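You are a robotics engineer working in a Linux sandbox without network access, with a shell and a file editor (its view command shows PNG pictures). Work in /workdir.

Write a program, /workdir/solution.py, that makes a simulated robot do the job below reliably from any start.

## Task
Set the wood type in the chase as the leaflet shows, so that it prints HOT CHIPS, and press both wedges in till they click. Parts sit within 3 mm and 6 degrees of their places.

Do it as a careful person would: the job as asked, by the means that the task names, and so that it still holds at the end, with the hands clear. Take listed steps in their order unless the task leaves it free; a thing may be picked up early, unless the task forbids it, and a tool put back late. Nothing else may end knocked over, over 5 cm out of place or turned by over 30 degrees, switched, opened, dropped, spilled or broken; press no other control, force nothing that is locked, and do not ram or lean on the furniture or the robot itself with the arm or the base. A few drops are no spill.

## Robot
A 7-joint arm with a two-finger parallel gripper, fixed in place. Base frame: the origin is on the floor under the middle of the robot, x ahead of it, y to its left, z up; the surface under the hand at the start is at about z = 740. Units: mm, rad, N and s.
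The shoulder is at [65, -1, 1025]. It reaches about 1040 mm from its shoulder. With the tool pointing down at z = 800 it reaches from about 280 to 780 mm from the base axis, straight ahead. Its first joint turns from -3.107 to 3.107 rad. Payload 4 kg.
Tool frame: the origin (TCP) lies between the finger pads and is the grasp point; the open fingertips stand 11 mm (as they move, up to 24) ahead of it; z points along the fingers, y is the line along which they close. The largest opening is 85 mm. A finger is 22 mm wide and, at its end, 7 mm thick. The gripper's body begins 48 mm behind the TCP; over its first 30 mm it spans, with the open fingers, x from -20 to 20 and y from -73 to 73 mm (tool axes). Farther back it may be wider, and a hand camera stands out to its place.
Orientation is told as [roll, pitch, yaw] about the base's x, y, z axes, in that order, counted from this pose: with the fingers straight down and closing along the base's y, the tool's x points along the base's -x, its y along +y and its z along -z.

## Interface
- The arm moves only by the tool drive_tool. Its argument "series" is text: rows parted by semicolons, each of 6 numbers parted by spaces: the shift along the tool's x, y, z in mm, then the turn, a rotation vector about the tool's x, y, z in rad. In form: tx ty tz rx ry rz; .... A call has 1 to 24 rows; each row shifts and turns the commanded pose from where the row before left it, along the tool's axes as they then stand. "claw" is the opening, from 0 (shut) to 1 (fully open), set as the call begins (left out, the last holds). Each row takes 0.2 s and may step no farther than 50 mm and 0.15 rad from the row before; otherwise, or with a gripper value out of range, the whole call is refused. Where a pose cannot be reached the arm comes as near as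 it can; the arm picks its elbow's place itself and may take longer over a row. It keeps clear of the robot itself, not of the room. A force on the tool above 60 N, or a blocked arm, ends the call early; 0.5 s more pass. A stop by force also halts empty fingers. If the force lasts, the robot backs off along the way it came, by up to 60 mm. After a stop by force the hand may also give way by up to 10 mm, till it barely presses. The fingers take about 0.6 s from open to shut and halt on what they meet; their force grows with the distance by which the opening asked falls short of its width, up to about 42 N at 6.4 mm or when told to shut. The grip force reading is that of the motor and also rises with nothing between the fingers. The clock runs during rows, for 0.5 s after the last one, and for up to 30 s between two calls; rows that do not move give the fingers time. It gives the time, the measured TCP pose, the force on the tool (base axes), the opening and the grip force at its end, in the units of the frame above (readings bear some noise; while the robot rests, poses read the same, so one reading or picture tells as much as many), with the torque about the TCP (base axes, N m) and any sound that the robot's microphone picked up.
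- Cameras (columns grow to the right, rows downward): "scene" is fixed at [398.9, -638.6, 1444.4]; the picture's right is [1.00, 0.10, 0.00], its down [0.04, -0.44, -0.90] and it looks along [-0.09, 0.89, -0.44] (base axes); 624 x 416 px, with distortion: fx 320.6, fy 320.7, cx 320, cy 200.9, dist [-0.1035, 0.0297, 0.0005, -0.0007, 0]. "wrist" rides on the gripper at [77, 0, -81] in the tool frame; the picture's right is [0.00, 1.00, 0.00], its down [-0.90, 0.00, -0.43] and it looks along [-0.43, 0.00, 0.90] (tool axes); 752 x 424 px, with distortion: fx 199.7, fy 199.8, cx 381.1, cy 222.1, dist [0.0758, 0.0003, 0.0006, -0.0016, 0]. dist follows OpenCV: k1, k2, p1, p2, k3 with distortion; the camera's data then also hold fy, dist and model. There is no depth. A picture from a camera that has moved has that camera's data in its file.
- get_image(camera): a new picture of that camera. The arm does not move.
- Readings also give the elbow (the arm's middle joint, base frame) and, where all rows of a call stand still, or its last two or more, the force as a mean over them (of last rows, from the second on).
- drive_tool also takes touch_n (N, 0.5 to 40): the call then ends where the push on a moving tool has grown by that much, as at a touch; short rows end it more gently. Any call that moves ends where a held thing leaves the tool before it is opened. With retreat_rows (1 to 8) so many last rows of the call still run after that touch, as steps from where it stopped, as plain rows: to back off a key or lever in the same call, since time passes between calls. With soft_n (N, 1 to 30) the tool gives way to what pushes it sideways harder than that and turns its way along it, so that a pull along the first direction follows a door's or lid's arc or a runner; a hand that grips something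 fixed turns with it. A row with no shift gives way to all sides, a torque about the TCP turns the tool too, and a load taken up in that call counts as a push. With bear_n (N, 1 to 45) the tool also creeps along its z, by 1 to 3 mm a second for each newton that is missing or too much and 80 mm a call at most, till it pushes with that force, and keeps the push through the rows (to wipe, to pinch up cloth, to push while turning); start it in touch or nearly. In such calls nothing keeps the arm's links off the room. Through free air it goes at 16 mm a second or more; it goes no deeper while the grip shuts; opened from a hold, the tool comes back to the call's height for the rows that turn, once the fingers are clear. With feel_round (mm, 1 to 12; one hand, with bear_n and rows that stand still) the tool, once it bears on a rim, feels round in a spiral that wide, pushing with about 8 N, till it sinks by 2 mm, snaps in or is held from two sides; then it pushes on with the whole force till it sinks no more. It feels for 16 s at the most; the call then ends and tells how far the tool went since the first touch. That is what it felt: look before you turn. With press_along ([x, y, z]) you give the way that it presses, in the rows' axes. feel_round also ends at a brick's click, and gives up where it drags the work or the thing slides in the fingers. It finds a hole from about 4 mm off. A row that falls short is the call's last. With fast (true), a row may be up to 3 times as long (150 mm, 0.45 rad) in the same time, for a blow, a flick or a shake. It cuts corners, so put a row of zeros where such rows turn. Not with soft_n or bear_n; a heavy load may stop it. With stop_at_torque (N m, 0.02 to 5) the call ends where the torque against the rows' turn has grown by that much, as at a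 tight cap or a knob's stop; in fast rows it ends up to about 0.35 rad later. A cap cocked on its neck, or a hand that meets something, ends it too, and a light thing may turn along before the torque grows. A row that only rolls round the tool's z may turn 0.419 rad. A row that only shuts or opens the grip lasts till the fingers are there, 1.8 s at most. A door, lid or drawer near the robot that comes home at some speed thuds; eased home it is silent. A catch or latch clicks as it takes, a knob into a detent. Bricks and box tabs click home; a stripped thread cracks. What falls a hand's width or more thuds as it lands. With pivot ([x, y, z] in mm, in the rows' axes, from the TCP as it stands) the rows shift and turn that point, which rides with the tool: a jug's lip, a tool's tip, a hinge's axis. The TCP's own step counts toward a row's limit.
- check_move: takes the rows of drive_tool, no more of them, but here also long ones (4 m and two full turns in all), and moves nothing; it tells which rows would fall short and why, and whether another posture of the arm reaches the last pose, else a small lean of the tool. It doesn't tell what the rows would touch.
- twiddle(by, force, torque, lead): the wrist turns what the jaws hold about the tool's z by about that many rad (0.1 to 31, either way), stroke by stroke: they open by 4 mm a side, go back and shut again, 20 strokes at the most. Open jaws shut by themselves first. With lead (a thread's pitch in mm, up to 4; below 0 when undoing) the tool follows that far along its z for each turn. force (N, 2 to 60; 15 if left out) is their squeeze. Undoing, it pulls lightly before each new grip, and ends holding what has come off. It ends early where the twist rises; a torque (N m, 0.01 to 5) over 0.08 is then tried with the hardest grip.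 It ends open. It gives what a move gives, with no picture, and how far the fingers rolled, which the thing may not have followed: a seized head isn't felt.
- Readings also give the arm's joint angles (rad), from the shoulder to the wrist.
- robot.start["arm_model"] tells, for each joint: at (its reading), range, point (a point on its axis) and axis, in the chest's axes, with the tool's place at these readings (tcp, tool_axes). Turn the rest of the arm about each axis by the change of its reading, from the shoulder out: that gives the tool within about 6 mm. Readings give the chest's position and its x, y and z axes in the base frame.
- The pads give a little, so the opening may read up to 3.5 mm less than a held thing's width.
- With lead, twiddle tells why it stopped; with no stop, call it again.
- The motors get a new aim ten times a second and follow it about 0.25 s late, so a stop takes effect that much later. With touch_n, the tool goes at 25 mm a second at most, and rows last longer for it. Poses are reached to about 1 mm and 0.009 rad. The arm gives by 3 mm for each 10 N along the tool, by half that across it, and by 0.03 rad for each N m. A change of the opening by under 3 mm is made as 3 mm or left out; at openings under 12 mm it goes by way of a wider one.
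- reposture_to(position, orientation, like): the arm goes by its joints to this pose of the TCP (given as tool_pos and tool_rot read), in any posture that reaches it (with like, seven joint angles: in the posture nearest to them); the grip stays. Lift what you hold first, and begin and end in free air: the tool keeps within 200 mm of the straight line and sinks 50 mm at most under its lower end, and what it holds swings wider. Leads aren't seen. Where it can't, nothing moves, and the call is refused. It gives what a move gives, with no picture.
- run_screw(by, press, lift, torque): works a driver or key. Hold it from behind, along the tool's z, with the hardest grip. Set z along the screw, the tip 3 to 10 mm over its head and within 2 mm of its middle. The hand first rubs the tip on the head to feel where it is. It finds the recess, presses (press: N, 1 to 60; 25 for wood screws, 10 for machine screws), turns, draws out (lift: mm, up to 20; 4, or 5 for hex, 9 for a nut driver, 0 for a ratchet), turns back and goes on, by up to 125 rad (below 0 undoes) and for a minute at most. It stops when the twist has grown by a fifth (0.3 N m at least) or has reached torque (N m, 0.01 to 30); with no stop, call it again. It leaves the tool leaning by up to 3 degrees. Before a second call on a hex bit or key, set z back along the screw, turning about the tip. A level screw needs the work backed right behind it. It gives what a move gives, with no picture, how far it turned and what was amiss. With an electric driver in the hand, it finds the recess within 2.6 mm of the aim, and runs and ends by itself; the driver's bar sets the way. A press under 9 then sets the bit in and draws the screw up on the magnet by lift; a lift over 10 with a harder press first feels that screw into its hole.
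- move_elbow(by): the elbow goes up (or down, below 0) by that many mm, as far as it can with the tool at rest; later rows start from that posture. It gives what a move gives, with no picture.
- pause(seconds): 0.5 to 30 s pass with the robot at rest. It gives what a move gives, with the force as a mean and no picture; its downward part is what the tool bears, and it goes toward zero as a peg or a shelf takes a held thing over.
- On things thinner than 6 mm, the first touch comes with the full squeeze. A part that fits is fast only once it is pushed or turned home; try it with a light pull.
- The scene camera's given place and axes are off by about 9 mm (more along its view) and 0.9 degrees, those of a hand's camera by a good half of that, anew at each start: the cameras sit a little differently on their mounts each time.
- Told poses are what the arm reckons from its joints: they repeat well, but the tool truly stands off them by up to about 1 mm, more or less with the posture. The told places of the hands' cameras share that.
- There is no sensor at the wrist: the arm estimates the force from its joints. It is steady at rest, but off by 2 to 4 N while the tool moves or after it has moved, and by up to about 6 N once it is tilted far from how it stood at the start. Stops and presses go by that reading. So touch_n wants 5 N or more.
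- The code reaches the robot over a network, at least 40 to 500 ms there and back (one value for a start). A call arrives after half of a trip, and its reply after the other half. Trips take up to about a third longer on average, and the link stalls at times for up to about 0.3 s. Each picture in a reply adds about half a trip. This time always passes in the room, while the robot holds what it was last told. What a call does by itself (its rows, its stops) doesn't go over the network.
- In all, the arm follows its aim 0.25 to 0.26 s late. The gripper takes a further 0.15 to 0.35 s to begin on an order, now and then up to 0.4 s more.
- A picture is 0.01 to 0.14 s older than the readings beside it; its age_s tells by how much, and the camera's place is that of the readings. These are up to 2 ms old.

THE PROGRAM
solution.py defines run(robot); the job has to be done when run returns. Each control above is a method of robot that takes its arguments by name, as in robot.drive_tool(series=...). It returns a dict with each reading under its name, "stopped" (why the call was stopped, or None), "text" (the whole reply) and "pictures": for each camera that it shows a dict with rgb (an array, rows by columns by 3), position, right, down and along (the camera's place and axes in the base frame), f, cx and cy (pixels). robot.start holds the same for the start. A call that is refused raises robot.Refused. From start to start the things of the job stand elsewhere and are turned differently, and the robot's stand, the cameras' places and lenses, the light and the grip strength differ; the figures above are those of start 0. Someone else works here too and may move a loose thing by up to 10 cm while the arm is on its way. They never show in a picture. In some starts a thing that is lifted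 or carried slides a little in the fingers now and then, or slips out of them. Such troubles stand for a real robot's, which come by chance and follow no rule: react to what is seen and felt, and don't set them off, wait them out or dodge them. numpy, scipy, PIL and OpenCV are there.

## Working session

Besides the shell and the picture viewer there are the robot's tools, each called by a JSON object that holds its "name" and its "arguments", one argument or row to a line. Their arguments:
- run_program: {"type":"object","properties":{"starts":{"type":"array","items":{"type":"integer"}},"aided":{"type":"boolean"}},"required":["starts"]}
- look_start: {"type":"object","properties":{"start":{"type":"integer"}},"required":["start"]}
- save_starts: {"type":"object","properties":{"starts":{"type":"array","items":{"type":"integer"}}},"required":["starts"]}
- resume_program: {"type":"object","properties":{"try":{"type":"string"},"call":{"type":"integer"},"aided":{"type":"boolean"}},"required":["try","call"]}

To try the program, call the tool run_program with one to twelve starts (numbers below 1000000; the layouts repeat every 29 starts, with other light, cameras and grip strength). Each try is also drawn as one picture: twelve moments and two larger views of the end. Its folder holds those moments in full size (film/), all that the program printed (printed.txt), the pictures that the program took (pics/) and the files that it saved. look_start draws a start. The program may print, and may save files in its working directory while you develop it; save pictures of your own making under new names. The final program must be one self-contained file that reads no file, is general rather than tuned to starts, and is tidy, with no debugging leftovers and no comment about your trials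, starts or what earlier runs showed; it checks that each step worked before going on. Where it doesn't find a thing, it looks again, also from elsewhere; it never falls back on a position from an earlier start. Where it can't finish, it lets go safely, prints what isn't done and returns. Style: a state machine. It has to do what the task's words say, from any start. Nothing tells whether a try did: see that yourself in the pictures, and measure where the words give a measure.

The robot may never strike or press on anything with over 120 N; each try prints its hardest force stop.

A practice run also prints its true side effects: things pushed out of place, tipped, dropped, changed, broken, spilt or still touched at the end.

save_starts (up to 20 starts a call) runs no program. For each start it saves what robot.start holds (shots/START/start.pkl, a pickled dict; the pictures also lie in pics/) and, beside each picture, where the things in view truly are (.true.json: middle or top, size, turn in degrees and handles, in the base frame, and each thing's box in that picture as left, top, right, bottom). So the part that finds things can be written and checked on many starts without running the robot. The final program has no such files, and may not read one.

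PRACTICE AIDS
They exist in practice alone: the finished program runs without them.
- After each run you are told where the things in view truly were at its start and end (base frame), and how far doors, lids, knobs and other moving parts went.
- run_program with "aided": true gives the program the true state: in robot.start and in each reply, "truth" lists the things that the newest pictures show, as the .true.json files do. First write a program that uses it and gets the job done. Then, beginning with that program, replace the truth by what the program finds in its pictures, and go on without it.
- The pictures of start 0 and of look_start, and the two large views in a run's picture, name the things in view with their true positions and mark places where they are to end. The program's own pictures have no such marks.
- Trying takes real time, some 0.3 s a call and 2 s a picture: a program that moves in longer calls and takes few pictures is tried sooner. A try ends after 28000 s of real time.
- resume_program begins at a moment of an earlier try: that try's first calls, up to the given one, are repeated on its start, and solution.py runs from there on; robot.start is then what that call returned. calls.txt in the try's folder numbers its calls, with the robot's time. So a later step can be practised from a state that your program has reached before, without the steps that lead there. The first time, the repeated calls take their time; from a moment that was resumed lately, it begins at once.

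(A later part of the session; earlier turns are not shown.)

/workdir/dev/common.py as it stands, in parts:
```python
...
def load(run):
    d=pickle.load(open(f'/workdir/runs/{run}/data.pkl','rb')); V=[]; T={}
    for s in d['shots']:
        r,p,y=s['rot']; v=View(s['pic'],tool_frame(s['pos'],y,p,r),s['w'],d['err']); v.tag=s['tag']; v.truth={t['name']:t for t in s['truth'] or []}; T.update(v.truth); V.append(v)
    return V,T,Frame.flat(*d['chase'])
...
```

```bash
cd /workdir; cat dev/src/50_shapes.py dev/src/60_recog.py
```

```text
def bar(left, right, low, high):
    return np.array([[left, low], [right, low], [right, high], [left, high]], float)


def arc(x, y, half_x, half_y, start, end):
    angles = np.radians(np.linspace(start, end, 14))
    return np.c_[x + half_x * np.cos(angles), y + half_y * np.sin(angles)]


def stroke(width, *pieces):
    """The outline of a pen stroke along the pieces."""
    line = np.vstack(pieces)
    along = np.gradient(line, np.r_[0, np.linalg.norm(np.diff(line, axis=0), axis=1).cumsum()], axis=0, edge_order=2)
    aside = along[:, ::-1] * [-1, 1] * width / 2 / np.linalg.norm(along, axis=1, keepdims=True)
    return np.vstack([line + aside, (line - aside)[::-1]])


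def triangle(x, sign):
    return np.array([[x - 10.5, -4.0], [x + 10.5, -4.0], [x + 10.5, -2.6], [x + 1, 14.2], [x - 1, 14.2],
                     [x - 10.5, -2.6]]) * [1, sign]


class Kind:
    """The shape of a part. Its frame lies in the middle of its foot, x along the line, y across, z up."""

    def __init__(self, name, width, depth, ink, glyph=(), symmetric=False):
        self.name, self.width, self.depth, self.ink = name, width, depth, ink
        self.glyph, self.symmetric = glyph, symmetric
        self.is_wedge = ink == "orange"
        self.height = WEDGE_HEIGHT if self.is_wedge else TYPE_HEIGHT
        levels = [(0, 0, 0), (BODY_HEIGHT, 0, 0)]
        if self.is_wedge:
            levels = [(0, *TAPER_INSET), (TAPER_HEIGHT, 0, 0), (WEDGE_HEIGHT, 0, 0)]
        rings = [np.c_[bar(dx - width / 2, width / 2 - dx, dy - depth / 2, depth / 2 - dy), np.full(4, z)]
                 for z, dx, dy in levels]
        self.corners = np.vstack(rings)
        sides = [[low[i], low[(i + 1) % 4], high[(i + 1) % 4], high[i]]
                 for low, high in zip(rings, rings[1:]) for i in range(4)]
        self.faces = np.array([rings[-1], rings[0][::-1]] + sides)
        self.normals = np.cross(self.faces[:, 1] - self.faces[:, 0], self.faces[:, 2] - self.faces[:, 0])
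        self.box = np.array([[x, y, z] for x, y in bar(-width / 2, width / 2, -depth / 2, depth / 2)
                             for z in (0, self.height)])
        self.middle = UP * self.height / 2


TYPE_HEIGHT, BODY_HEIGHT = 22.8, 20.6
WEDGE_HEIGHT, TAPER_HEIGHT, TAPER_INSET = 34.0, 8.0, (3.6, 1.5)
PICTURE = Kind("picture block", 70, 30, "red", [triangle(-21, 1), triangle(0, -1), triangle(21, 1)])
SMALL_T = Kind("small T", 24, 30, "red", [bar(-10, 10, 7.6, 12.5), bar(-2.7, 2.7, -12.5, 8)])
SMALL_O = Kind("small O", 26, 30, "red", [stroke(5.2, arc(0, 1.5, 8.4, 8.4, 0, 180), arc(0, -1.5, 8.4, 8.4, 180, 360),
                                                 [[8.4, 3]])], True)
SMALL_H = Kind("small H", 28, 30, "red", [bar(-12, -6.6, -12.5, 12.5), bar(6.6, 12, -12.5, 12.5), bar(-7, 7, -2.3, 2.3)], True)
LARGE_S = Kind("large S", 29, 46, "black", [stroke(6.9, arc(0, 8.4, 8.3, 8.4, 160, -84), arc(0, -8.4, 8.3, 8.4, 96, 340))], True)
LARGE_P = Kind("large P", 31, 46, "black", [bar(5.5, 13.5, -20.5, 20.5),
                                            stroke(7.2, [[7, 16.9]], arc(0, 7.1, 9.8, 9.8, 90, 270), [[7, -2.7]])])
LARGE_I = Kind("large I", 18, 46, "black", [bar(-4.8, 4.8, -20.5, 20.5)], True)
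LARGE_H = Kind("large H", 36, 46, "black", [bar(-16, -8, -20.5, 20.5), bar(8, 16, -20.5, 20.5), bar(-9, 9, -3.4, 3.4)], True)
LARGE_C = Kind("large C", 33, 46, "black", [stroke(7.5, arc(0, 6, 10.8, 10.8, 172, 0), arc(0, -6, 10.8, 10.8, 0, -172))])
SHORT_WEDGE = Kind("short wedge", 16, 30, "orange", symmetric=True)
LONG_WEDGE = Kind("long wedge", 16, 46, "orange", symmetric=True)

# The leaflet's steps: each line from left to right as it lies in the chase, mirrored, its wedge last.
LINES = ((NARROW, (PICTURE, SMALL_T, SMALL_O, SMALL_H, SHORT_WEDGE)),
         (WIDE, (LARGE_S, LARGE_P, LARGE_I, LARGE_H, LARGE_C, LONG_WEDGE)))
KINDS = [kind for _, line in LINES for kind in line]

# How a part can rest, as the turn that takes it there from upright.
RESTS = {"upright": np.eye(3), "side": turn("y", PI / 2), "other side": turn("y", -PI / 2),
         "end": turn("x", PI / 2), "other end": turn("x", -PI / 2), "head": turn("y", PI)}


def resting(kind, rest, spot, yaw):
    """The pose of a part that rests with its middle over a spot."""
    rot = turn("z", yaw) @ RESTS[rest]
    return Frame(spot - rot @ kind.middle * [1, 1, 0] - UP * (kind.box @ rot[2]).min(), rot)


class Part:
    """A part as it was seen."""

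    def __init__(self, kind, pose, score):
        self.kind, self.pose, self.score = kind, pose, score
        self.middle = pose.out(kind.middle)
        self.rest = max(RESTS, key=lambda rest: RESTS[rest][2] @ pose.rot[2])


def ramp(value, zero, one):
    return np.clip((value - zero) / (one - zero), 0, 1)


def colour_maps(view):
    """Adds to a view its colours relative to the grey table, and how wooden, red and orange they are."""
    rgb = view.rgb[::4, ::4][view.clear[::4, ::4] > 0]
    rgb = rgb[(rgb.min(1) > 0.2) & (rgb.max(1) < 0.98)]
    white = np.ones(3)
    if len(rgb) > 100:
        tint = np.log(rgb / rgb[:, 1:2])
        usual = np.zeros(3)
        for limit in (0.3, 0.15, 0.07, 0.04):
            near = np.abs(tint - usual).max(1) < limit
            usual = np.median(tint[near], 0) if near.sum() > 50 else usual
        white = np.exp(usual)
    red, green, blue = np.moveaxis(cv2.GaussianBlur(view.rgb, (0, 0), 0.6) / white.astype(np.float32), -1, 0)
    level = np.maximum(red, green) + 0.08
    view.colour = np.dstack([(red - green) / level, (green - blue) / level, 0.25 * np.log(level + green)])
    vivid = ramp((red - blue) / level, 0.12, 0.28)
    hue = (green - blue) / np.maximum(red - blue, 0.02)
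    view.stuff = np.dstack([ramp(hue, 0.40, 0.48) * ramp(hue, 0.90, 0.76), ramp(hue, 0.26, 0.16) * ramp(hue, -0.35, -0.2),
                            ramp(hue, 0.16, 0.26) * ramp(hue, 0.48, 0.40)]) * vivid[..., None]


class Patch:
    """A square piece of a view around a point, free of distortion, to compare drawn parts with."""

    FINE = 3
    GLYPH, GLYPH_SIDE = 11, 12

    def __init__(self, view, centre, half, pitch):
        self.eye = view.camera.pos
        ahead = centre - self.eye
        self.distance = np.linalg.norm(ahead)
        ahead /= self.distance
        right = np.cross(view.camera.rot[:, 1], ahead)
        right /= np.linalg.norm(right)
        self.frame = Frame(centre, np.c_[right, np.cross(ahead, right), ahead])
        self.pitch, self.radius = pitch, int(np.ceil(half / pitch))
        self.grid = plane_grid(self.frame, self.radius * pitch, self.radius * pitch, pitch)
        self.seen = view.sample(view.clear.astype(np.float32), self.grid) > 0.99
        self.colour = view.sample(view.colour, self.grid)
        self.stuff = view.sample(view.stuff, self.grid) * self.seen[..., None]
        self.blur = 0.9 * self.distance / view.focal[0] / pitch

    def paint(self, kind, pose, fine):
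        """Which face of the part each pixel shows (0: none), at fine times the resolution."""
        size = (2 * self.radius + 1) * fine
        labels = np.zeros((size, size), np.uint8)
        relative = self.frame.inverse() * pose

        def fill(points, label):
            local = relative.out(points)
            pixels = local[:, :2] * self.distance / (self.distance + local[:, 2:]) / self.pitch * fine + (size - 1) / 2
            cv2.fillPoly(labels, [(pixels * 16).round().astype(np.int32)], label, shift=4)

        def fill_glyph():
            for z in np.linspace(BODY_HEIGHT, TYPE_HEIGHT, fine + 1):
                for outline in kind.glyph:
                    fill(np.c_[outline, np.full(len(outline), z)], self.GLYPH if z == TYPE_HEIGHT else self.GLYPH_SIDE)

        facing = ((pose.into(self.eye) - kind.faces[:, 0]) * kind.normals).sum(1) > 0
        if not facing[0]:
            fill_glyph()
        for index in np.flatnonzero(facing):
            fill(kind.faces[index], int(index) + 1)
        if facing[0]:
            fill_glyph()
        return labels

    def expected(self, kind, labels):
        """The stuff that the labels stand for."""
        table = np.zeros((13, 3), np.float32)
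        table[1:11, 2 if kind.is_wedge else 0] = 1
        table[11:, 1] = kind.ink == "red"
        return table[labels]

    def window(self, labels, margin, top_only):
        """The part's pixels, or those of its top, grown by a margin (mm, shrunk if negative)."""
        inside = np.isin(labels, (1, self.GLYPH, self.GLYPH_SIDE)) if top_only else labels > 0
        return (cv2.dilate if margin > 0 else cv2.erode)(inside.astype(np.uint8), disc(abs(margin) / self.pitch)) > 0

    def agreement(self, kind, pose, margin=2.5, top_only=False):
        """1 where the part's stuff is seen in its outline, and nothing of the sort in the margin."""
        labels = self.paint(kind, pose, self.FINE)[1::3, 1::3]
        window = self.window(labels, margin, top_only)
        if (window & self.seen).sum() < 0.5 * max(window.sum(), 1):
            return 0.0
        window &= self.seen
        drawn = cv2.GaussianBlur(self.expected(kind, labels), (0, 0), 0.5 * self.blur)[window]
        return 1 - ((drawn - self.stuff[window]) ** 2).sum() / max((drawn ** 2).sum(), 1)

    def refine(self, kind, pose, freedoms, margin=2.5, top_only=False):
        """Fits the pose along the freedoms (rows of a shift and a turn about the part's middle, base axes).

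        The margin around the part counts too. Gives the pose and the misfit that remains."""
        size = (2 * self.radius + 1,) * 2
        misfit = np.inf

        def moved(amounts):
            by = amounts @ freedoms
            rot = Rotation.from_rotvec(by[3:] / 20).as_matrix()
            middle = pose.out(kind.middle)
            return Frame(middle + by[:3] + rot @ (pose.pos - middle), rot @ pose.rot)

        def draw(labels):
            return cv2.GaussianBlur(cv2.resize(colours[labels], size, interpolation=cv2.INTER_AREA), (0, 0), blur)

        for extra in (1.5, 1.5, 0.8, 0.8, 0, 0, 0):
            blur = np.hypot(self.blur, extra / self.pitch)
            picture = cv2.GaussianBlur(self.colour, (0, 0), extra / self.pitch) if extra else self.colour
            labels = self.paint(kind, pose, self.FINE)
            coarse = labels[1::3, 1::3]
            window = self.window(coarse, margin + extra * (margin > 0), top_only) & self.seen
            if window.sum() < 30:
                break
            counts = np.bincount(coarse[window], minlength=13)[:, None]
            totals = np.array([np.bincount(coarse[window], self.colour[..., c][window], 13) for c in range(3)]).T
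            usual = np.array([totals[group].sum(0) / max(counts[group].sum(), 1)
                              for group in [slice(0, 1)] + [slice(1, 11)] * 10 + [slice(11, 13)] * 2])
            colours = ((totals + 10 * usual) / (counts + 10)).astype(np.float32)
            miss = (picture - draw(labels))[window]
            weight = 1 / np.sqrt(1 + (miss ** 2).sum(1, keepdims=True) / 0.15 ** 2)
            misfit = ((miss * weight) ** 2).mean()
            slopes = np.array([((draw(self.paint(kind, moved(step), self.FINE))
                                 - draw(self.paint(kind, moved(-step), self.FINE)))[window] * weight).ravel()
                               for step in 0.5 * np.eye(len(freedoms))])
            normal = slopes @ slopes.T + 1e-3 * np.eye(len(freedoms))
            pose = moved(np.clip(1.3 * np.linalg.solve(normal, slopes @ (miss * weight).ravel()), -2, 2))
        return pose, misfit


ON_TABLE = np.eye(6)[[0, 1, 5]]


def disc(radius):
    return cv2.getStructuringElement(cv2.MORPH_ELLIPSE, (2 * max(round(radius), 1) + 1,) * 2)


def on_level(eye, point, height):
    """Where the ray from eye through point meets a height."""
    return eye + (point - eye) * (height - eye[2]) / (point[2] - eye[2])


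def blobs(view, table, around, radius):
    """The wooden or orange spots within radius of a place: their middles, sizes and stuff."""
    grid = plane_grid(Frame([*around[:2], table + 14]), radius + 40, radius + 40, 1.0)
    stuff = view.sample(view.stuff * view.clear[..., None], grid)
    mask = cv2.morphologyEx((stuff.sum(2) > 0.5).astype(np.uint8), cv2.MORPH_CLOSE, disc(3))
    count, labels, stats, _ = cv2.connectedComponentsWithStats(mask)
    found = []
    for index in range(1, count):
        left, top, width, height, area = stats[index]
        middle = grid[top + height // 2, left + width // 2]
        if 200 < area < 12000 and np.linalg.norm(middle[:2] - around[:2]) < radius:
            found.append((middle, np.hypot(width, height) / 2, stuff[labels == index].sum(0)))
    return found


def guesses(view, table, middle, size, choices):
    """For each kind and way to rest, the pose in which it best matches the blob."""
    pitch = 1.25
    patch = Patch(view, middle, size + 50, pitch)
    found = []
    for kind, rest in choices:
        model = Patch(view, middle, np.linalg.norm([kind.width, kind.depth, kind.height]) / 2 + 5, pitch)
        offsets = (np.arange(2 * (patch.radius - model.radius) + 1) - (patch.radius - model.radius)) * pitch
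        within = np.hypot(*np.meshgrid(offsets, offsets)) < max(size - 10, 8)
        best = (-np.inf, None)
        for yaw in np.radians(np.arange(0, 180 if kind.symmetric and rest == "upright" else 360, 10)):
            pose = resting(kind, rest, np.array([*middle[:2], table]), yaw)
            labels = model.paint(kind, pose, 1)
            drawn = model.expected(kind, labels)
            window = cv2.dilate((labels > 0).astype(np.uint8), disc(2)).astype(np.float32)
            gain = cv2.matchTemplate(patch.stuff, 2 * drawn - window[..., None], cv2.TM_CCORR)
            score = np.where(within, gain / max(drawn.sum(), 1), -np.inf)
            row, column = np.unravel_index(score.argmax(), score.shape)
            if score[row, column] > best[0]:
                shifted = on_level(patch.eye, patch.frame.out([offsets[column], offsets[row], 0]), middle[2])
                best = (score[row, column], pose.shifted(shifted - middle))
        found.append(Part(kind, best[1], best[0]))
    return sorted(found, key=lambda part: -part.score)


def close_patch(view, part):
    kind = part.kind
    pitch = max(0.5, 0.6 * np.linalg.norm(part.middle - view.camera.pos) / view.focal[0])
    return Patch(view, part.middle, np.linalg.norm([kind.width, kind.depth, kind.height]) / 2 + 8, pitch)


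def fit_part(view, part):
    """Fits a part on the table, also turned in the ways that look much the same, and keeps the best."""
    kind, patch = part.kind, close_patch(view, part)
    turns = [0]
    if part.rest != "upright":
        turns = [0, PI / 2, PI, -PI / 2] if kind is SHORT_WEDGE else [0, PI]
    fits = []
    for angle in turns:
        rot = turn("z", angle)
        start = Frame(part.middle + rot @ (part.pose.pos - part.middle), rot @ part.pose.rot)
        fits.append(patch.refine(kind, start, ON_TABLE))
    fits.sort(key=lambda fit: fit[1])
    best = Part(kind, fits[0][0], patch.agreement(kind, fits[0][0]))
    best.doubt = fits[0][1] / fits[1][1] if len(fits) > 1 else 0.0
    return best


def recognise(view, table, around, radius, kinds):
    """The parts of these kinds that the view shows within radius of a place."""
    parts = []
    for middle, size, (wood, red, orange) in blobs(view, table, around, radius):
        choices = [(kind, "side" if kind.is_wedge else "upright") for kind in kinds
                   if (orange > 250 if kind.is_wedge else wood > 100) and (kind.ink != "red" or red > 20)]
        choices += [(kind, "upright") for kind, _ in choices if kind.is_wedge]
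        ranked = guesses(view, table, middle, size, choices)
        parts += [fit_part(view, part) for rank, part in enumerate(ranked)
                  if part.score > 0.25 and (rank < 2 or size > 45 or part.score > ranked[0].score - 0.1)]
    return parts
```

```bash
cd /workdir; cat dev/src/70_plan.py dev/src/90_main.py dev/common.py dev/hook_collect.py dev/t10.py dev/mont.py
```

```text
def box_points(xs, ys, zs, spacing):
    """Points on the faces of a box."""
    axes = [np.linspace(low, high, int((high - low) / spacing) + 2) for low, high in (xs, ys, zs)]
    grid = np.stack(np.meshgrid(*axes, indexing="ij"), -1)
    skin = np.ones(grid.shape[:3], bool)
    skin[1:-1, 1:-1, 1:-1] = False
    return grid[skin]


HAND_BODY = np.vstack([box_points(*box, 12) for box in (
    ((-20, 20), (-62, 62), (-95, -45)), ((-38, 38), (-38, 38), (-340, -95)), ((-55, -35), (-20, 20), (-122, -82)),
    ((62, 102), (-20, 20), (-118, -76)), ((35, 82), (-46, 46), (-168, -132)))])


def hand_points(opening, closed):
    """Points on the hand (tool frame) with the room that the fingers sweep from the opening to closed."""
    inner, tip = opening / 2, tip_reach(closed)
    finger = np.vstack([box_points((-11, 11), (closed / 2, inner + 7), (tip - 38, tip), 3.5),
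                        box_points((-8, 8), (inner, inner + 14), (tip - 38, tip - 12), 6),
                        box_points((-19, 19), (inner, inner + 31), (-60, tip - 42), 10)])
    return np.vstack([finger, finger * [1, -1, 1], HAND_BODY])


class Obstacle:
    """A box between two corners of a frame, of which the hand keeps clear by a margin."""

    def __init__(self, frame, low, high, margin=0.0):
        self.frame = frame * Frame(np.add(low, high) / 2)
        self.half, self.margin = np.subtract(high, low) / 2, margin

    def gap(self, points):
        beyond = np.abs(self.frame.into(points)) - self.half
        distance = np.linalg.norm(np.maximum(beyond, 0), axis=1) + np.minimum(beyond.max(1), 0)
        return distance.min() - self.margin


def clearance(obstacles, points):
    return min(obstacle.gap(points) for obstacle in obstacles)


class Grasp:
    """A tool pose at which the fingers close on a part."""

    SLACK = 10.0

    def __init__(self, part, yaw, pitch, tip_height):
        self.yaw, self.pitch = yaw, pitch
        corners = part.pose.out(part.kind.box)
        self.width = np.ptp(corners @ heading(yaw + PI / 2))
        self.opening = min(self.width + self.SLACK, FULL_OPENING)
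        tip_height = max(tip_height, 2.5 + 11 * abs(np.sin(pitch)))
        tips = np.array([*part.middle[:2], corners[:, 2].min() + tip_height]) - heading(yaw) * 6 * np.sin(pitch)
        self.tool = tool_frame(tips, yaw, pitch) * Frame(-UP * tip_reach(self.width))
        self.held = self.tool.inverse() * part.pose
        self.hand = hand_points(self.opening, self.width)
        self.above = self.tool.shifted(UP * 40)


def level_yaws(pose):
    """The four tool yaws at which the fingers close square on a part that rests on a face."""
    axis = pose.rot[:, np.abs(pose.rot[2]).argmin()]
    return np.arctan2(axis[1], axis[0]) + np.arange(4) * PI / 2


def place_of(kind):
    """The channel of a part, and its place along it."""
    channel, line = next(entry for entry in LINES if kind in entry[1])
    widths = [member.width for member in line]
    gap = (2 * INNER_HALF_LENGTH - sum(widths)) / (len(line) + 1)
    index = line.index(kind)
    return channel, -INNER_HALF_LENGTH + sum(widths[:index]) + gap * (index + 1) + kind.width / 2


class Typesetter:
    def __init__(self, robot):
        self.robot = robot
        self.arm = Arm(robot)
        self.mount_error = np.zeros(6)
        self.chase = None

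    def look(self):
        picture = self.robot.get_image(camera="wrist")["pictures"]["wrist"]
        return View(picture, self.arm.pose, self.arm.opening, self.mount_error)

    def at_chase(self, x, y, z, yaw=0.0, pitch=0.0, roll=0.0):
        return tool_frame(self.chase.out([x, y, z]), self.chase.yaw + yaw, pitch, roll)

    def find_chase(self):
        arm = self.arm
        view = View(self.robot.start["pictures"]["wrist"], arm.pose, arm.opening, self.mount_error)
        score, chase = spot_chase(view, TABLE_GUESS)
        first = arm.bearing(arm.pose.pos)
        for swing in (0, 0.6, -0.6, 1.2, -1.2):
            if score > 0.55:
                break
            place = arm.shoulder * [1, 1, 0] + 430 * heading(first + swing) + (TABLE_GUESS + 320) * UP
            arm.travel(tool_frame(place, first + swing - 0.6))
            score, chase = spot_chase(self.look(), TABLE_GUESS)
        self.chase = chase

    def calibrate(self):
        arm = self.arm
        arm.travel(self.at_chase(0, -30, 290, 0.5), claw=1.0)
        views = []
        for stand in ((0, -20, 200, 0.5), (0, 0, 100, 0.9), (0, 0, 100, 0), (-60, -10, 95, 0), (50, 0, 110, 0, 0.4),
                      (0, 0, 100, -PI / 2), (-90, -30, 150, -PI / 2), (90, -30, 150, -PI / 2),
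                      (0, 0, 100, -PI), (60, -10, 95, -PI), (30, 0, 130, -PI, -0.35)):
            arm.travel(self.at_chase(*stand))
            views.append(self.look())
            if len(views) == 1:
                score, self.chase = spot_chase(views[0], TABLE_GUESS)
                print(score)
            if len(views) in (1, 3, 6, 11):
                self.chase, self.mount_error, shares = fit_chase(views, self.chase, self.mount_error, (8, 5, 3, 2))
                print(self.chase.pos.round(2), np.degrees(self.chase.yaw).round(2), self.mount_error.round(2), np.round(shares, 2), arm.reply["joint angles"])
        self.views = views
import glob,pickle,time,sys,json
from mont import mont
for f in sorted(glob.glob('/workdir/dev/src/*.py')): exec(compile(open(f).read(),f,'exec'))
def load(run):
    d=pickle.load(open(f'/workdir/runs/{run}/data.pkl','rb')); V=[]; T={}
    for s in d['shots']:
        r,p,y=s['rot']; v=View(s['pic'],tool_frame(s['pos'],y,p,r),s['w'],d['err']); v.tag=s['tag']; v.truth={t['name']:t for t in s['truth'] or []}; T.update(v.truth); V.append(v)
    return V,T,Frame.flat(*d['chase'])
def u8(a,g=1): return (np.clip(a,0,1)**g*255).astype(np.uint8)[...,::-1].copy() if a.ndim==3 else (np.clip(a,0,1)*255).astype(np.uint8)
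NAMES={'chip picture block':PICTURE,'small letter t block':SMALL_T,'small letter o block':SMALL_O,'small letter h block':SMALL_H,'large letter s block':LARGE_S,'large letter p block':LARGE_P,'large letter i block':LARGE_I,'large letter h block':LARGE_H,'large letter c block':LARGE_C,'short wedge':SHORT_WEDGE,'long wedge':LONG_WEDGE}
def true_part(t):
    k=NAMES[t['name']]; y=np.radians(t['yaw'])
    return Part(k,resting(k,'side' if k.is_wedge else 'upright',np.array([*t['centre'][:2],740.]),y+PI*k.is_wedge),1)
def overlay(patch,v,kind,pose,sc=3):
    im=cv2.resize(u8(v.sample(v.rgb,patch.grid),.7),None,fx=sc,fy=sc,interpolation=cv2.INTER_CUBIC); L=patch.paint(kind,pose,sc)
    e=(L!=np.roll(L,1,0))|(L!=np.roll(L,1,1)); im[e]=(im[e]*.4+np.array([0,255,0])*.6).astype(np.uint8); return im

import pickle
def run(robot):
    job=Typesetter(robot); arm=job.arm; shots=[]; T={t['name']:t for t in robot.start['truth']}
    def look(tag='cal'):
        r=robot.get_image(camera='wrist'); p=r['pictures']['wrist']
        for t in r['truth']: T[t['name']]=t
        shots.append(dict(tag=tag,pic=p,truth=r['truth'],pos=arm.reply['tool_pos'],rot=arm.reply['tool_rot'],w=arm.opening))
        return View(p,arm.pose,arm.opening,job.mount_error)
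    job.look=look
    job.find_chase(); job.calibrate()
    for x in (0,-150,-300,150,300):
        arm.travel(job.at_chase(x,-40,200,-PI/2)); look('survey')
    for n,t in list(T.items()):
        if not('block' in n or 'wedge' in n): continue
        t=T[n]; c=np.array(t['centre']); c[2]=740
        opts=[np.radians(t['yaw'])+k*PI for k in (0,1)] if 'block' in n else [np.radians(t['yaw'])+k*PI/2 for k in (0,1,2,3)]
        opts=[y for y in opts if abs(arm.wrist_angle(tool_frame(c,y)))<2.8]
        opts.sort(key=lambda y:-heading(y)@job.chase.rot[:,1])
        for y in opts[:1 if 'block' in n else 2]:
            f=tool_frame(c+65*UP+(25*heading(y) if job.chase.into(c)[1]<30 else 0),y)
            try:
                arm.travel(arm.aim.shifted(UP*(880-arm.aim.pos[2])),f.shifted(UP*75),f); look(n)
            except Trouble as e: print(n,e,arm.reply['text'])
    arm.travel(arm.aim.shifted(UP*100))
    pickle.dump(dict(shots=shots,chase=(job.chase.pos,job.chase.yaw),err=job.mount_error),open('data.pkl','wb'))
    print({n:(job.chase.into(t['centre']).round()[:2].tolist(),t['yaw']) for n,t in T.items() if 'block' not in n and 'wedge' not in n and 'lid' not in n and 'stack' not in n})
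from common import *
for run in ('007_start3','007_start6','007_start11'):
    V,T,ch=load(run); t=time.time()
    L,sc=spot_leaflet([V[0],V[1]],ch); tt=T['title type leaflet']
    print(round(sc,2),Frame.flat(tt['centre'],np.radians(tt['yaw'])).into(L.pos).round(1),round(np.degrees(L.yaw)-tt['yaw'],1),round(time.time()-t,1))
    for v in V:
        if v.tag=='survey':
            t=time.time(); P=recognise(v,740,v.camera.pos+heading(ch.yaw-PI/2)*40,230,KINDS); out=[]
            for p in sorted(P,key=lambda p:-p.score):
                tp=true_part([x for n,x in T.items() if NAMES.get(n) is p.kind][0]); e=np.linalg.norm(p.middle-tp.middle)
                if p.score>.5: out.append(f"{p.kind.name.replace(' ','')[:6]}:{p.score:.2f}"+('' if e<5 and p.rest==tp.rest else '!'))
            print(round(time.time()-t,1),' '.join(out))
import cv2, numpy as np, sys
def mont(ims, cols, scale=1.0):
    h=max(i.shape[0] for i in ims); w=max(i.shape[1] for i in ims)
    rows=(len(ims)+cols-1)//cols
    M=np.zeros((rows*h,cols*w,3),np.uint8)
    for k,i in enumerate(ims):
        if i.ndim==2: i=cv2.cvtColor(i,cv2.COLOR_GRAY2BGR)
        M[k//cols*h:k//cols*h+i.shape[0],k%cols*w:k%cols*w+i.shape[1]]=i
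    if scale!=1: M=cv2.resize(M,None,fx=scale,fy=scale,interpolation=cv2.INTER_AREA if scale<1 else cv2.INTER_CUBIC)
    return M
if __name__=='__main__':
    out=sys.argv[1]; cols=int(sys.argv[2]); sc=float(sys.argv[3])
    cv2.imwrite(out,mont([cv2.imread(f) for f in sys.argv[4:]],cols,sc))
```

View /workdir/start0/pics/000_scene.png

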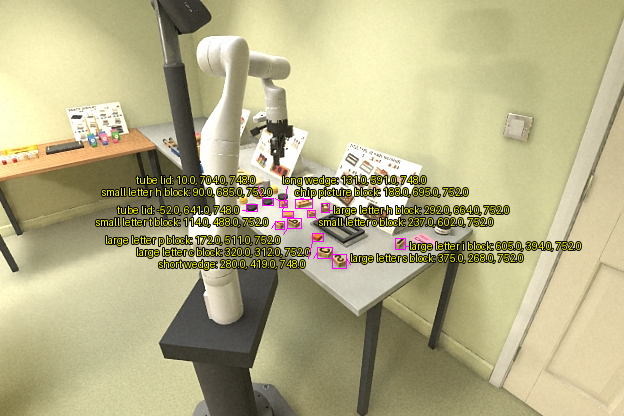

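View /workdir/start0/pics/000_wrist.png

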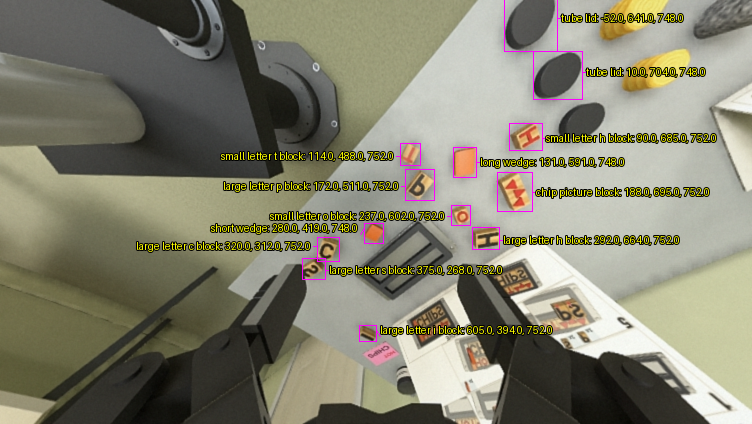

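```bash
cd /workdir; ls runs/007_start3 runs/007_start3/pics | head -50; cat runs/007_start3/calls.txt | head -20; ls shots/3 shots/3/pics; python3 - <<'E'
import json
d=json.load(open('/workdir/shots/3/pics/000_scene.true.json'))
for t in (d if isinstance(d,list) else d['things']): print(t)
E
```

```text
runs/007_start3:
calls.txt
data.pkl
film
film.png
pics
printed.txt
solution.py

runs/007_start3/pics:
000_scene.json
000_scene.png
000_wrist.json
000_wrist.png
003_wrist.json
003_wrist.png
006_wrist.json
006_wrist.png
008_wrist.json
008_wrist.png
010_wrist.json
010_wrist.png
013_wrist.json
013_wrist.png
015_wrist.json
015_wrist.png
018_wrist.json
018_wrist.png
020_wrist.json
020_wrist.png
023_wrist.json
023_wrist.png
025_wrist.json
025_wrist.png
027_wrist.json
027_wrist.png
030_wrist.json
030_wrist.png
032_wrist.json
032_wrist.png
034_wrist.json
034_wrist.png
037_wrist.json
037_wrist.png
039_wrist.json
039_wrist.png
042_wrist.json
042_wrist.png
044_wrist.json
044_wrist.png
1 3.4 s drive_tool
2 4.7 s drive_tool
3 4.8 s get_image
4 6.8 s drive_tool
5 7.0 s get_image
6 9.1 s drive_tool
7 9.2 s get_image
8 10.4 s drive_tool
9 10.6 s get_image
10 12.7 s drive_tool
11 12.8 s get_image
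12 17.3 s drive_tool
13 17.4 s get_image
14 18.9 s drive_tool
15 19.0 s get_image
16 20.8 s drive_tool
17 20.9 s get_image
18 24.0 s drive_tool
19 24.2 s get_image
20 25.3 s drive_tool
shots/3:
pics
start.pkl

shots/3/pics:
000_scene.json
000_scene.png
000_scene.true.json
000_wrist.json
000_wrist.png
000_wrist.true.json
{'name': 'chip picture block', 'centre': [305.0, 280.0, 752.0], 'size': [70.0, 30.0, 23.0], 'yaw': 83.0, 'tilt': 0, 'foot_top_z': [740.0, 763.0], 'box': [312, 192, 322, 209]}
{'name': 'small letter t block', 'centre': [560.0, 192.0, 752.0], 'size': [24.0, 30.0, 23.0], 'yaw': 65.0, 'tilt': 0, 'foot_top_z': [740.0, 763.0], 'box': [396, 205, 408, 216]}
{'name': 'small letter o block', 'centre': [214.0, 677.0, 752.0], 'size': [26.0, 30.0, 23.0], 'yaw': 165.0, 'tilt': 0, 'foot_top_z': [740.0, 763.0], 'box': [283, 146, 290, 153]}
{'name': 'small letter h block', 'centre': [149.0, 569.0, 752.0], 'size': [28.0, 30.0, 23.0], 'yaw': 145.0, 'tilt': 0, 'foot_top_z': [740.0, 763.0], 'box': [265, 157, 276, 166]}
{'name': 'large letter s block', 'centre': [542.0, 457.0, 752.0], 'size': [29.0, 46.0, 23.0], 'yaw': 20.0, 'tilt': 0, 'foot_top_z': [740.0, 763.0], 'box': [367, 164, 380, 175]}
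{'name': 'large letter p block', 'centre': [132.0, 469.0, 752.0], 'size': [31.0, 46.0, 23.0], 'yaw': 148.0, 'tilt': 0, 'foot_top_z': [740.0, 763.0], 'box': [258, 168, 273, 180]}
{'name': 'large letter i block', 'centre': [430.0, 197.0, 752.0], 'size': [18.0, 46.0, 23.0], 'yaw': 12.0, 'tilt': 0, 'foot_top_z': [740.0, 763.0], 'box': [355, 205, 367, 220]}
{'name': 'large letter h block', 'centre': [294.0, 618.0, 752.0], 'size': [36.0, 46.0, 23.0], 'yaw': 15.0, 'tilt': 0, 'foot_top_z': [740.0, 763.0], 'box': [300, 150, 312, 160]}
{'name': 'large letter c block', 'centre': [524.0, 261.0, 752.0], 'size': [33.0, 46.0, 23.0], 'yaw': 176.0, 'tilt': 0, 'foot_top_z': [740.0, 763.0], 'box': [377, 192, 391, 205]}
{'name': 'short wedge', 'centre': [247.0, 333.0, 748.0], 'size': [16.0, 30.0, 34.0], 'yaw': -65.0, 'tilt': 90, 'foot_top_z': [740.0, 756.0], 'box': [292, 187, 304, 197]}
{'name': 'long wedge', 'centre': [390.0, 312.0, 748.0], 'size': [16.0, 46.0, 34.0], 'yaw': -142.0, 'tilt': 90, 'foot_top_z': [740.0, 756.0], 'box': [333, 187, 350, 199]}
```

```bash
cd /workdir; cat runs/007_start3/pics/003_wrist.json; echo; cat dev/tab.py | head -30; python3 - <<'E'
import json,glob,pickle
import numpy as np
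S={}
for s in range(29):
    T={}
    for c in ('scene','wrist'):
        for t in json.load(open(f'/workdir/shots/{s}/pics/000_{c}.true.json')): T[t['name']]=t
    for n,t in T.items(): S.setdefault(n,[]).append((s,t))
for n,l in S.items(): print(n,len(l),l[0][1]['size'],l[0][1].get('foot_top_z'))
d=pickle.load(open('/workdir/shots/3/start.pkl','rb')); print(d.keys()); print(d['arm_model'])
E
```

```text
{"position": [349.8, 405.3, 1020.0], "right": [0.2656, 0.964, -0.0036], "down": [0.8714, -0.2385, 0.4288], "along": [0.4126, -0.117, -0.9034], "f": 199.7, "cx": 381.1, "cy": 222.1, "fy": 199.8, "dist": [0.0758, 0.0003, 0.0006, -0.0016, 0], "model": "radial", "age_s": 0.032}
import json,pickle,numpy as np
for s in range(29):
    d=pickle.load(open(f'shots/{s}/start.pkl','rb'))
    T={}
    for c in('scene','wrist'):
        for t in json.load(open(f'shots/{s}/pics/000_{c}.true.json'))['things']:
            T[t['name']]=t
    w=d['pictures']['wrist']
    R=np.array(d['arm_model']['tool_axes'])
    rel=R@(w['position']-np.array(d['tool_pos']))
    print(s,d['tool_pos'],d['tool_rot'],d['chest position'],'f',w['f'],w['cx'],w['cy'],w['rgb'].shape,w['dist'][:2],rel.round(1),(R@w['along']).round(2))
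    print('    ',' '.join(f"{n.replace('letter ','').replace(' block','').replace(' ','_')}:{int(t['centre'][0])},{int(t['centre'][1])},{int(t['centre'][2])}/{int(t['yaw'])}/{t['tilt']}" for n,t in T.items() if 'block' in n or 'wedge' in n))
    print('    ',set(n for n in T if not('block' in n or 'wedge' in n)))Traceback (most recent call last):
  File "<stdin>", line 7, in <module>
TypeError: string indices must be integers, not 'str'
```

```bash
cd /workdir; python3 - <<'E'
import json,glob,pickle
import numpy as np
S={}
for s in range(29):
    T={}
    for c in ('scene','wrist'):
        for t in json.load(open(f'/workdir/shots/{s}/pics/000_{c}.true.json'))['things']: T[t['name']]=t
    for n,t in T.items(): S.setdefault(n,[]).append((s,t))
for n,l in S.items(): print(n,len(l),l[0][1]['size'],l[0][1].get('foot_top_z'))
d=pickle.load(open('/workdir/shots/3/start.pkl','rb')); print(list(d.keys())); print(d['arm_model'])
print([k for k in json.load(open(f'/workdir/shots/3/pics/000_wrist.true.json'))])
E
head -c 1500 runs/007_start3/printed.txt; grep -n "leaflet" dev/t[5-9].py | head
```

```text
chip picture block 29 [70.0, 30.0, 23.0] [740.0, 763.0]
small letter t block 29 [24.0, 30.0, 23.0] [740.0, 763.0]
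small letter o block 29 [26.0, 30.0, 23.0] [740.0, 763.0]
small letter h block 29 [28.0, 30.0, 23.0] [740.0, 763.0]
large letter s block 29 [29.0, 46.0, 23.0] [740.0, 763.0]
large letter p block 29 [31.0, 46.0, 23.0] [740.0, 763.0]
large letter i block 29 [18.0, 46.0, 23.0] [740.0, 763.0]
large letter h block 29 [36.0, 46.0, 23.0] [740.0, 763.0]
large letter c block 29 [33.0, 46.0, 23.0] [740.0, 763.0]
short wedge 29 [16.0, 30.0, 34.0] [740.0, 756.0]
long wedge 29 [16.0, 46.0, 34.0] [740.0, 756.0]
tube lid 10 [52.0, 52.0, 16.0] [740.0, 756.0]
fake chip stack 6 [39.0, 39.0, 36.0] [740.0, 776.0]
proof card 6 [90.0, 70.0, 2.0] [740.0, 742.0]
title type leaflet 7 [420.0, 193.0, 265.0] [740.0, 1005.0]
['stopped', 'text', 'clock', 'tool_pos', 'tool_rot', 'force', 'wrist_torque', 'grip_width', 'finger_force', 'joint angles', 'elbow', 'chest position', 'chest axes', 'pictures', 'arm_model']
{'at': [-0.83147, 0.81228, -1.70013, 1.58022, 0.80791, 1.65684, 2.30471], 'range': [[-3.05433, 3.05433], [-2.19911, 2.19911], [-3.05433, 3.05433], [0.03491, 2.53073], [-3.05433, 3.05433], [-2.04204, 2.04204], [-3.05433, 3.05433]], 'point': [[60.0, 0.0, -128.4], [56.0, -3.6, 0.0], [154.2, -120.8, 144.7], [253.5, -230.9, 294.0], [389.3, -74.3, 316.8], [460.0, 4.0, 326.0], [460.0, 4.3, 158.5]], 'axis': [[0.0, 0.0, 1.0], [0.739, 0.6738, 0.0], [-0.489, 0.5364, -0.6879], [-0.5548, 0.4172, 0.7198], [-0.6684, -0.7387, -0.0871], [-0.7415, 0.671, -0.0004], [-0.001, -0.0006, 1.0]], 'slides': [False, False, False, False, False, False, False], 'tcp': [460.2, 4.3, 16.5], 'tool_axes': [[-1.0, 0.0016, -0.001], [0.0016, 1.0, 0.0006], [0.001, 0.0006, -1.0]]}
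['time_s', 'things']
0.41885316
[431.49 412.16 739.66] -45.48 [ -0.04   5.43 -15.34   1.77  -2.19  -0.61] [0.96] [0.262, 0.909, -1.199, 1.339, 0.836, 1.436, 1.456]
[433.44 419.24 739.77] -46.59 [  4.95   1.23 -15.04   0.68  -1.71   1.74] [0.96 0.88 0.79] [0.358, 1.016, -1.009, 1.367, 0.871, 1.225, 0.911]
[433.47 418.88 740.44] -44.86 [  2.59  -0.26 -15.04  -0.17  -0.52  -0.99] [0.96 0.88 0.79 0.54 0.89 0.85] [0.525, 0.881, -0.614, 1.344, 0.527, 1.08, -0.454]
[433.4  418.86 739.91] -45.04 [  2.68  -0.32 -14.56  -0.09  -0.61  -0.68] [0.96 0.89 0.79 0.54 0.89 0.85 0.88 0.88 0.82 0.65 0.95] [0.367, 0.846, -0.457, 1.299, -0.009, 1.089, -1.464]
{'title type leaflet': ([-35.0, 256.0], -40.0), 'proof card': ([284.0, 204.0], -52.0), 'ink tin': ([289.0, 325.0], -45.0)}
dev/t8.py:31:        elif 'leaflet' in n:
```

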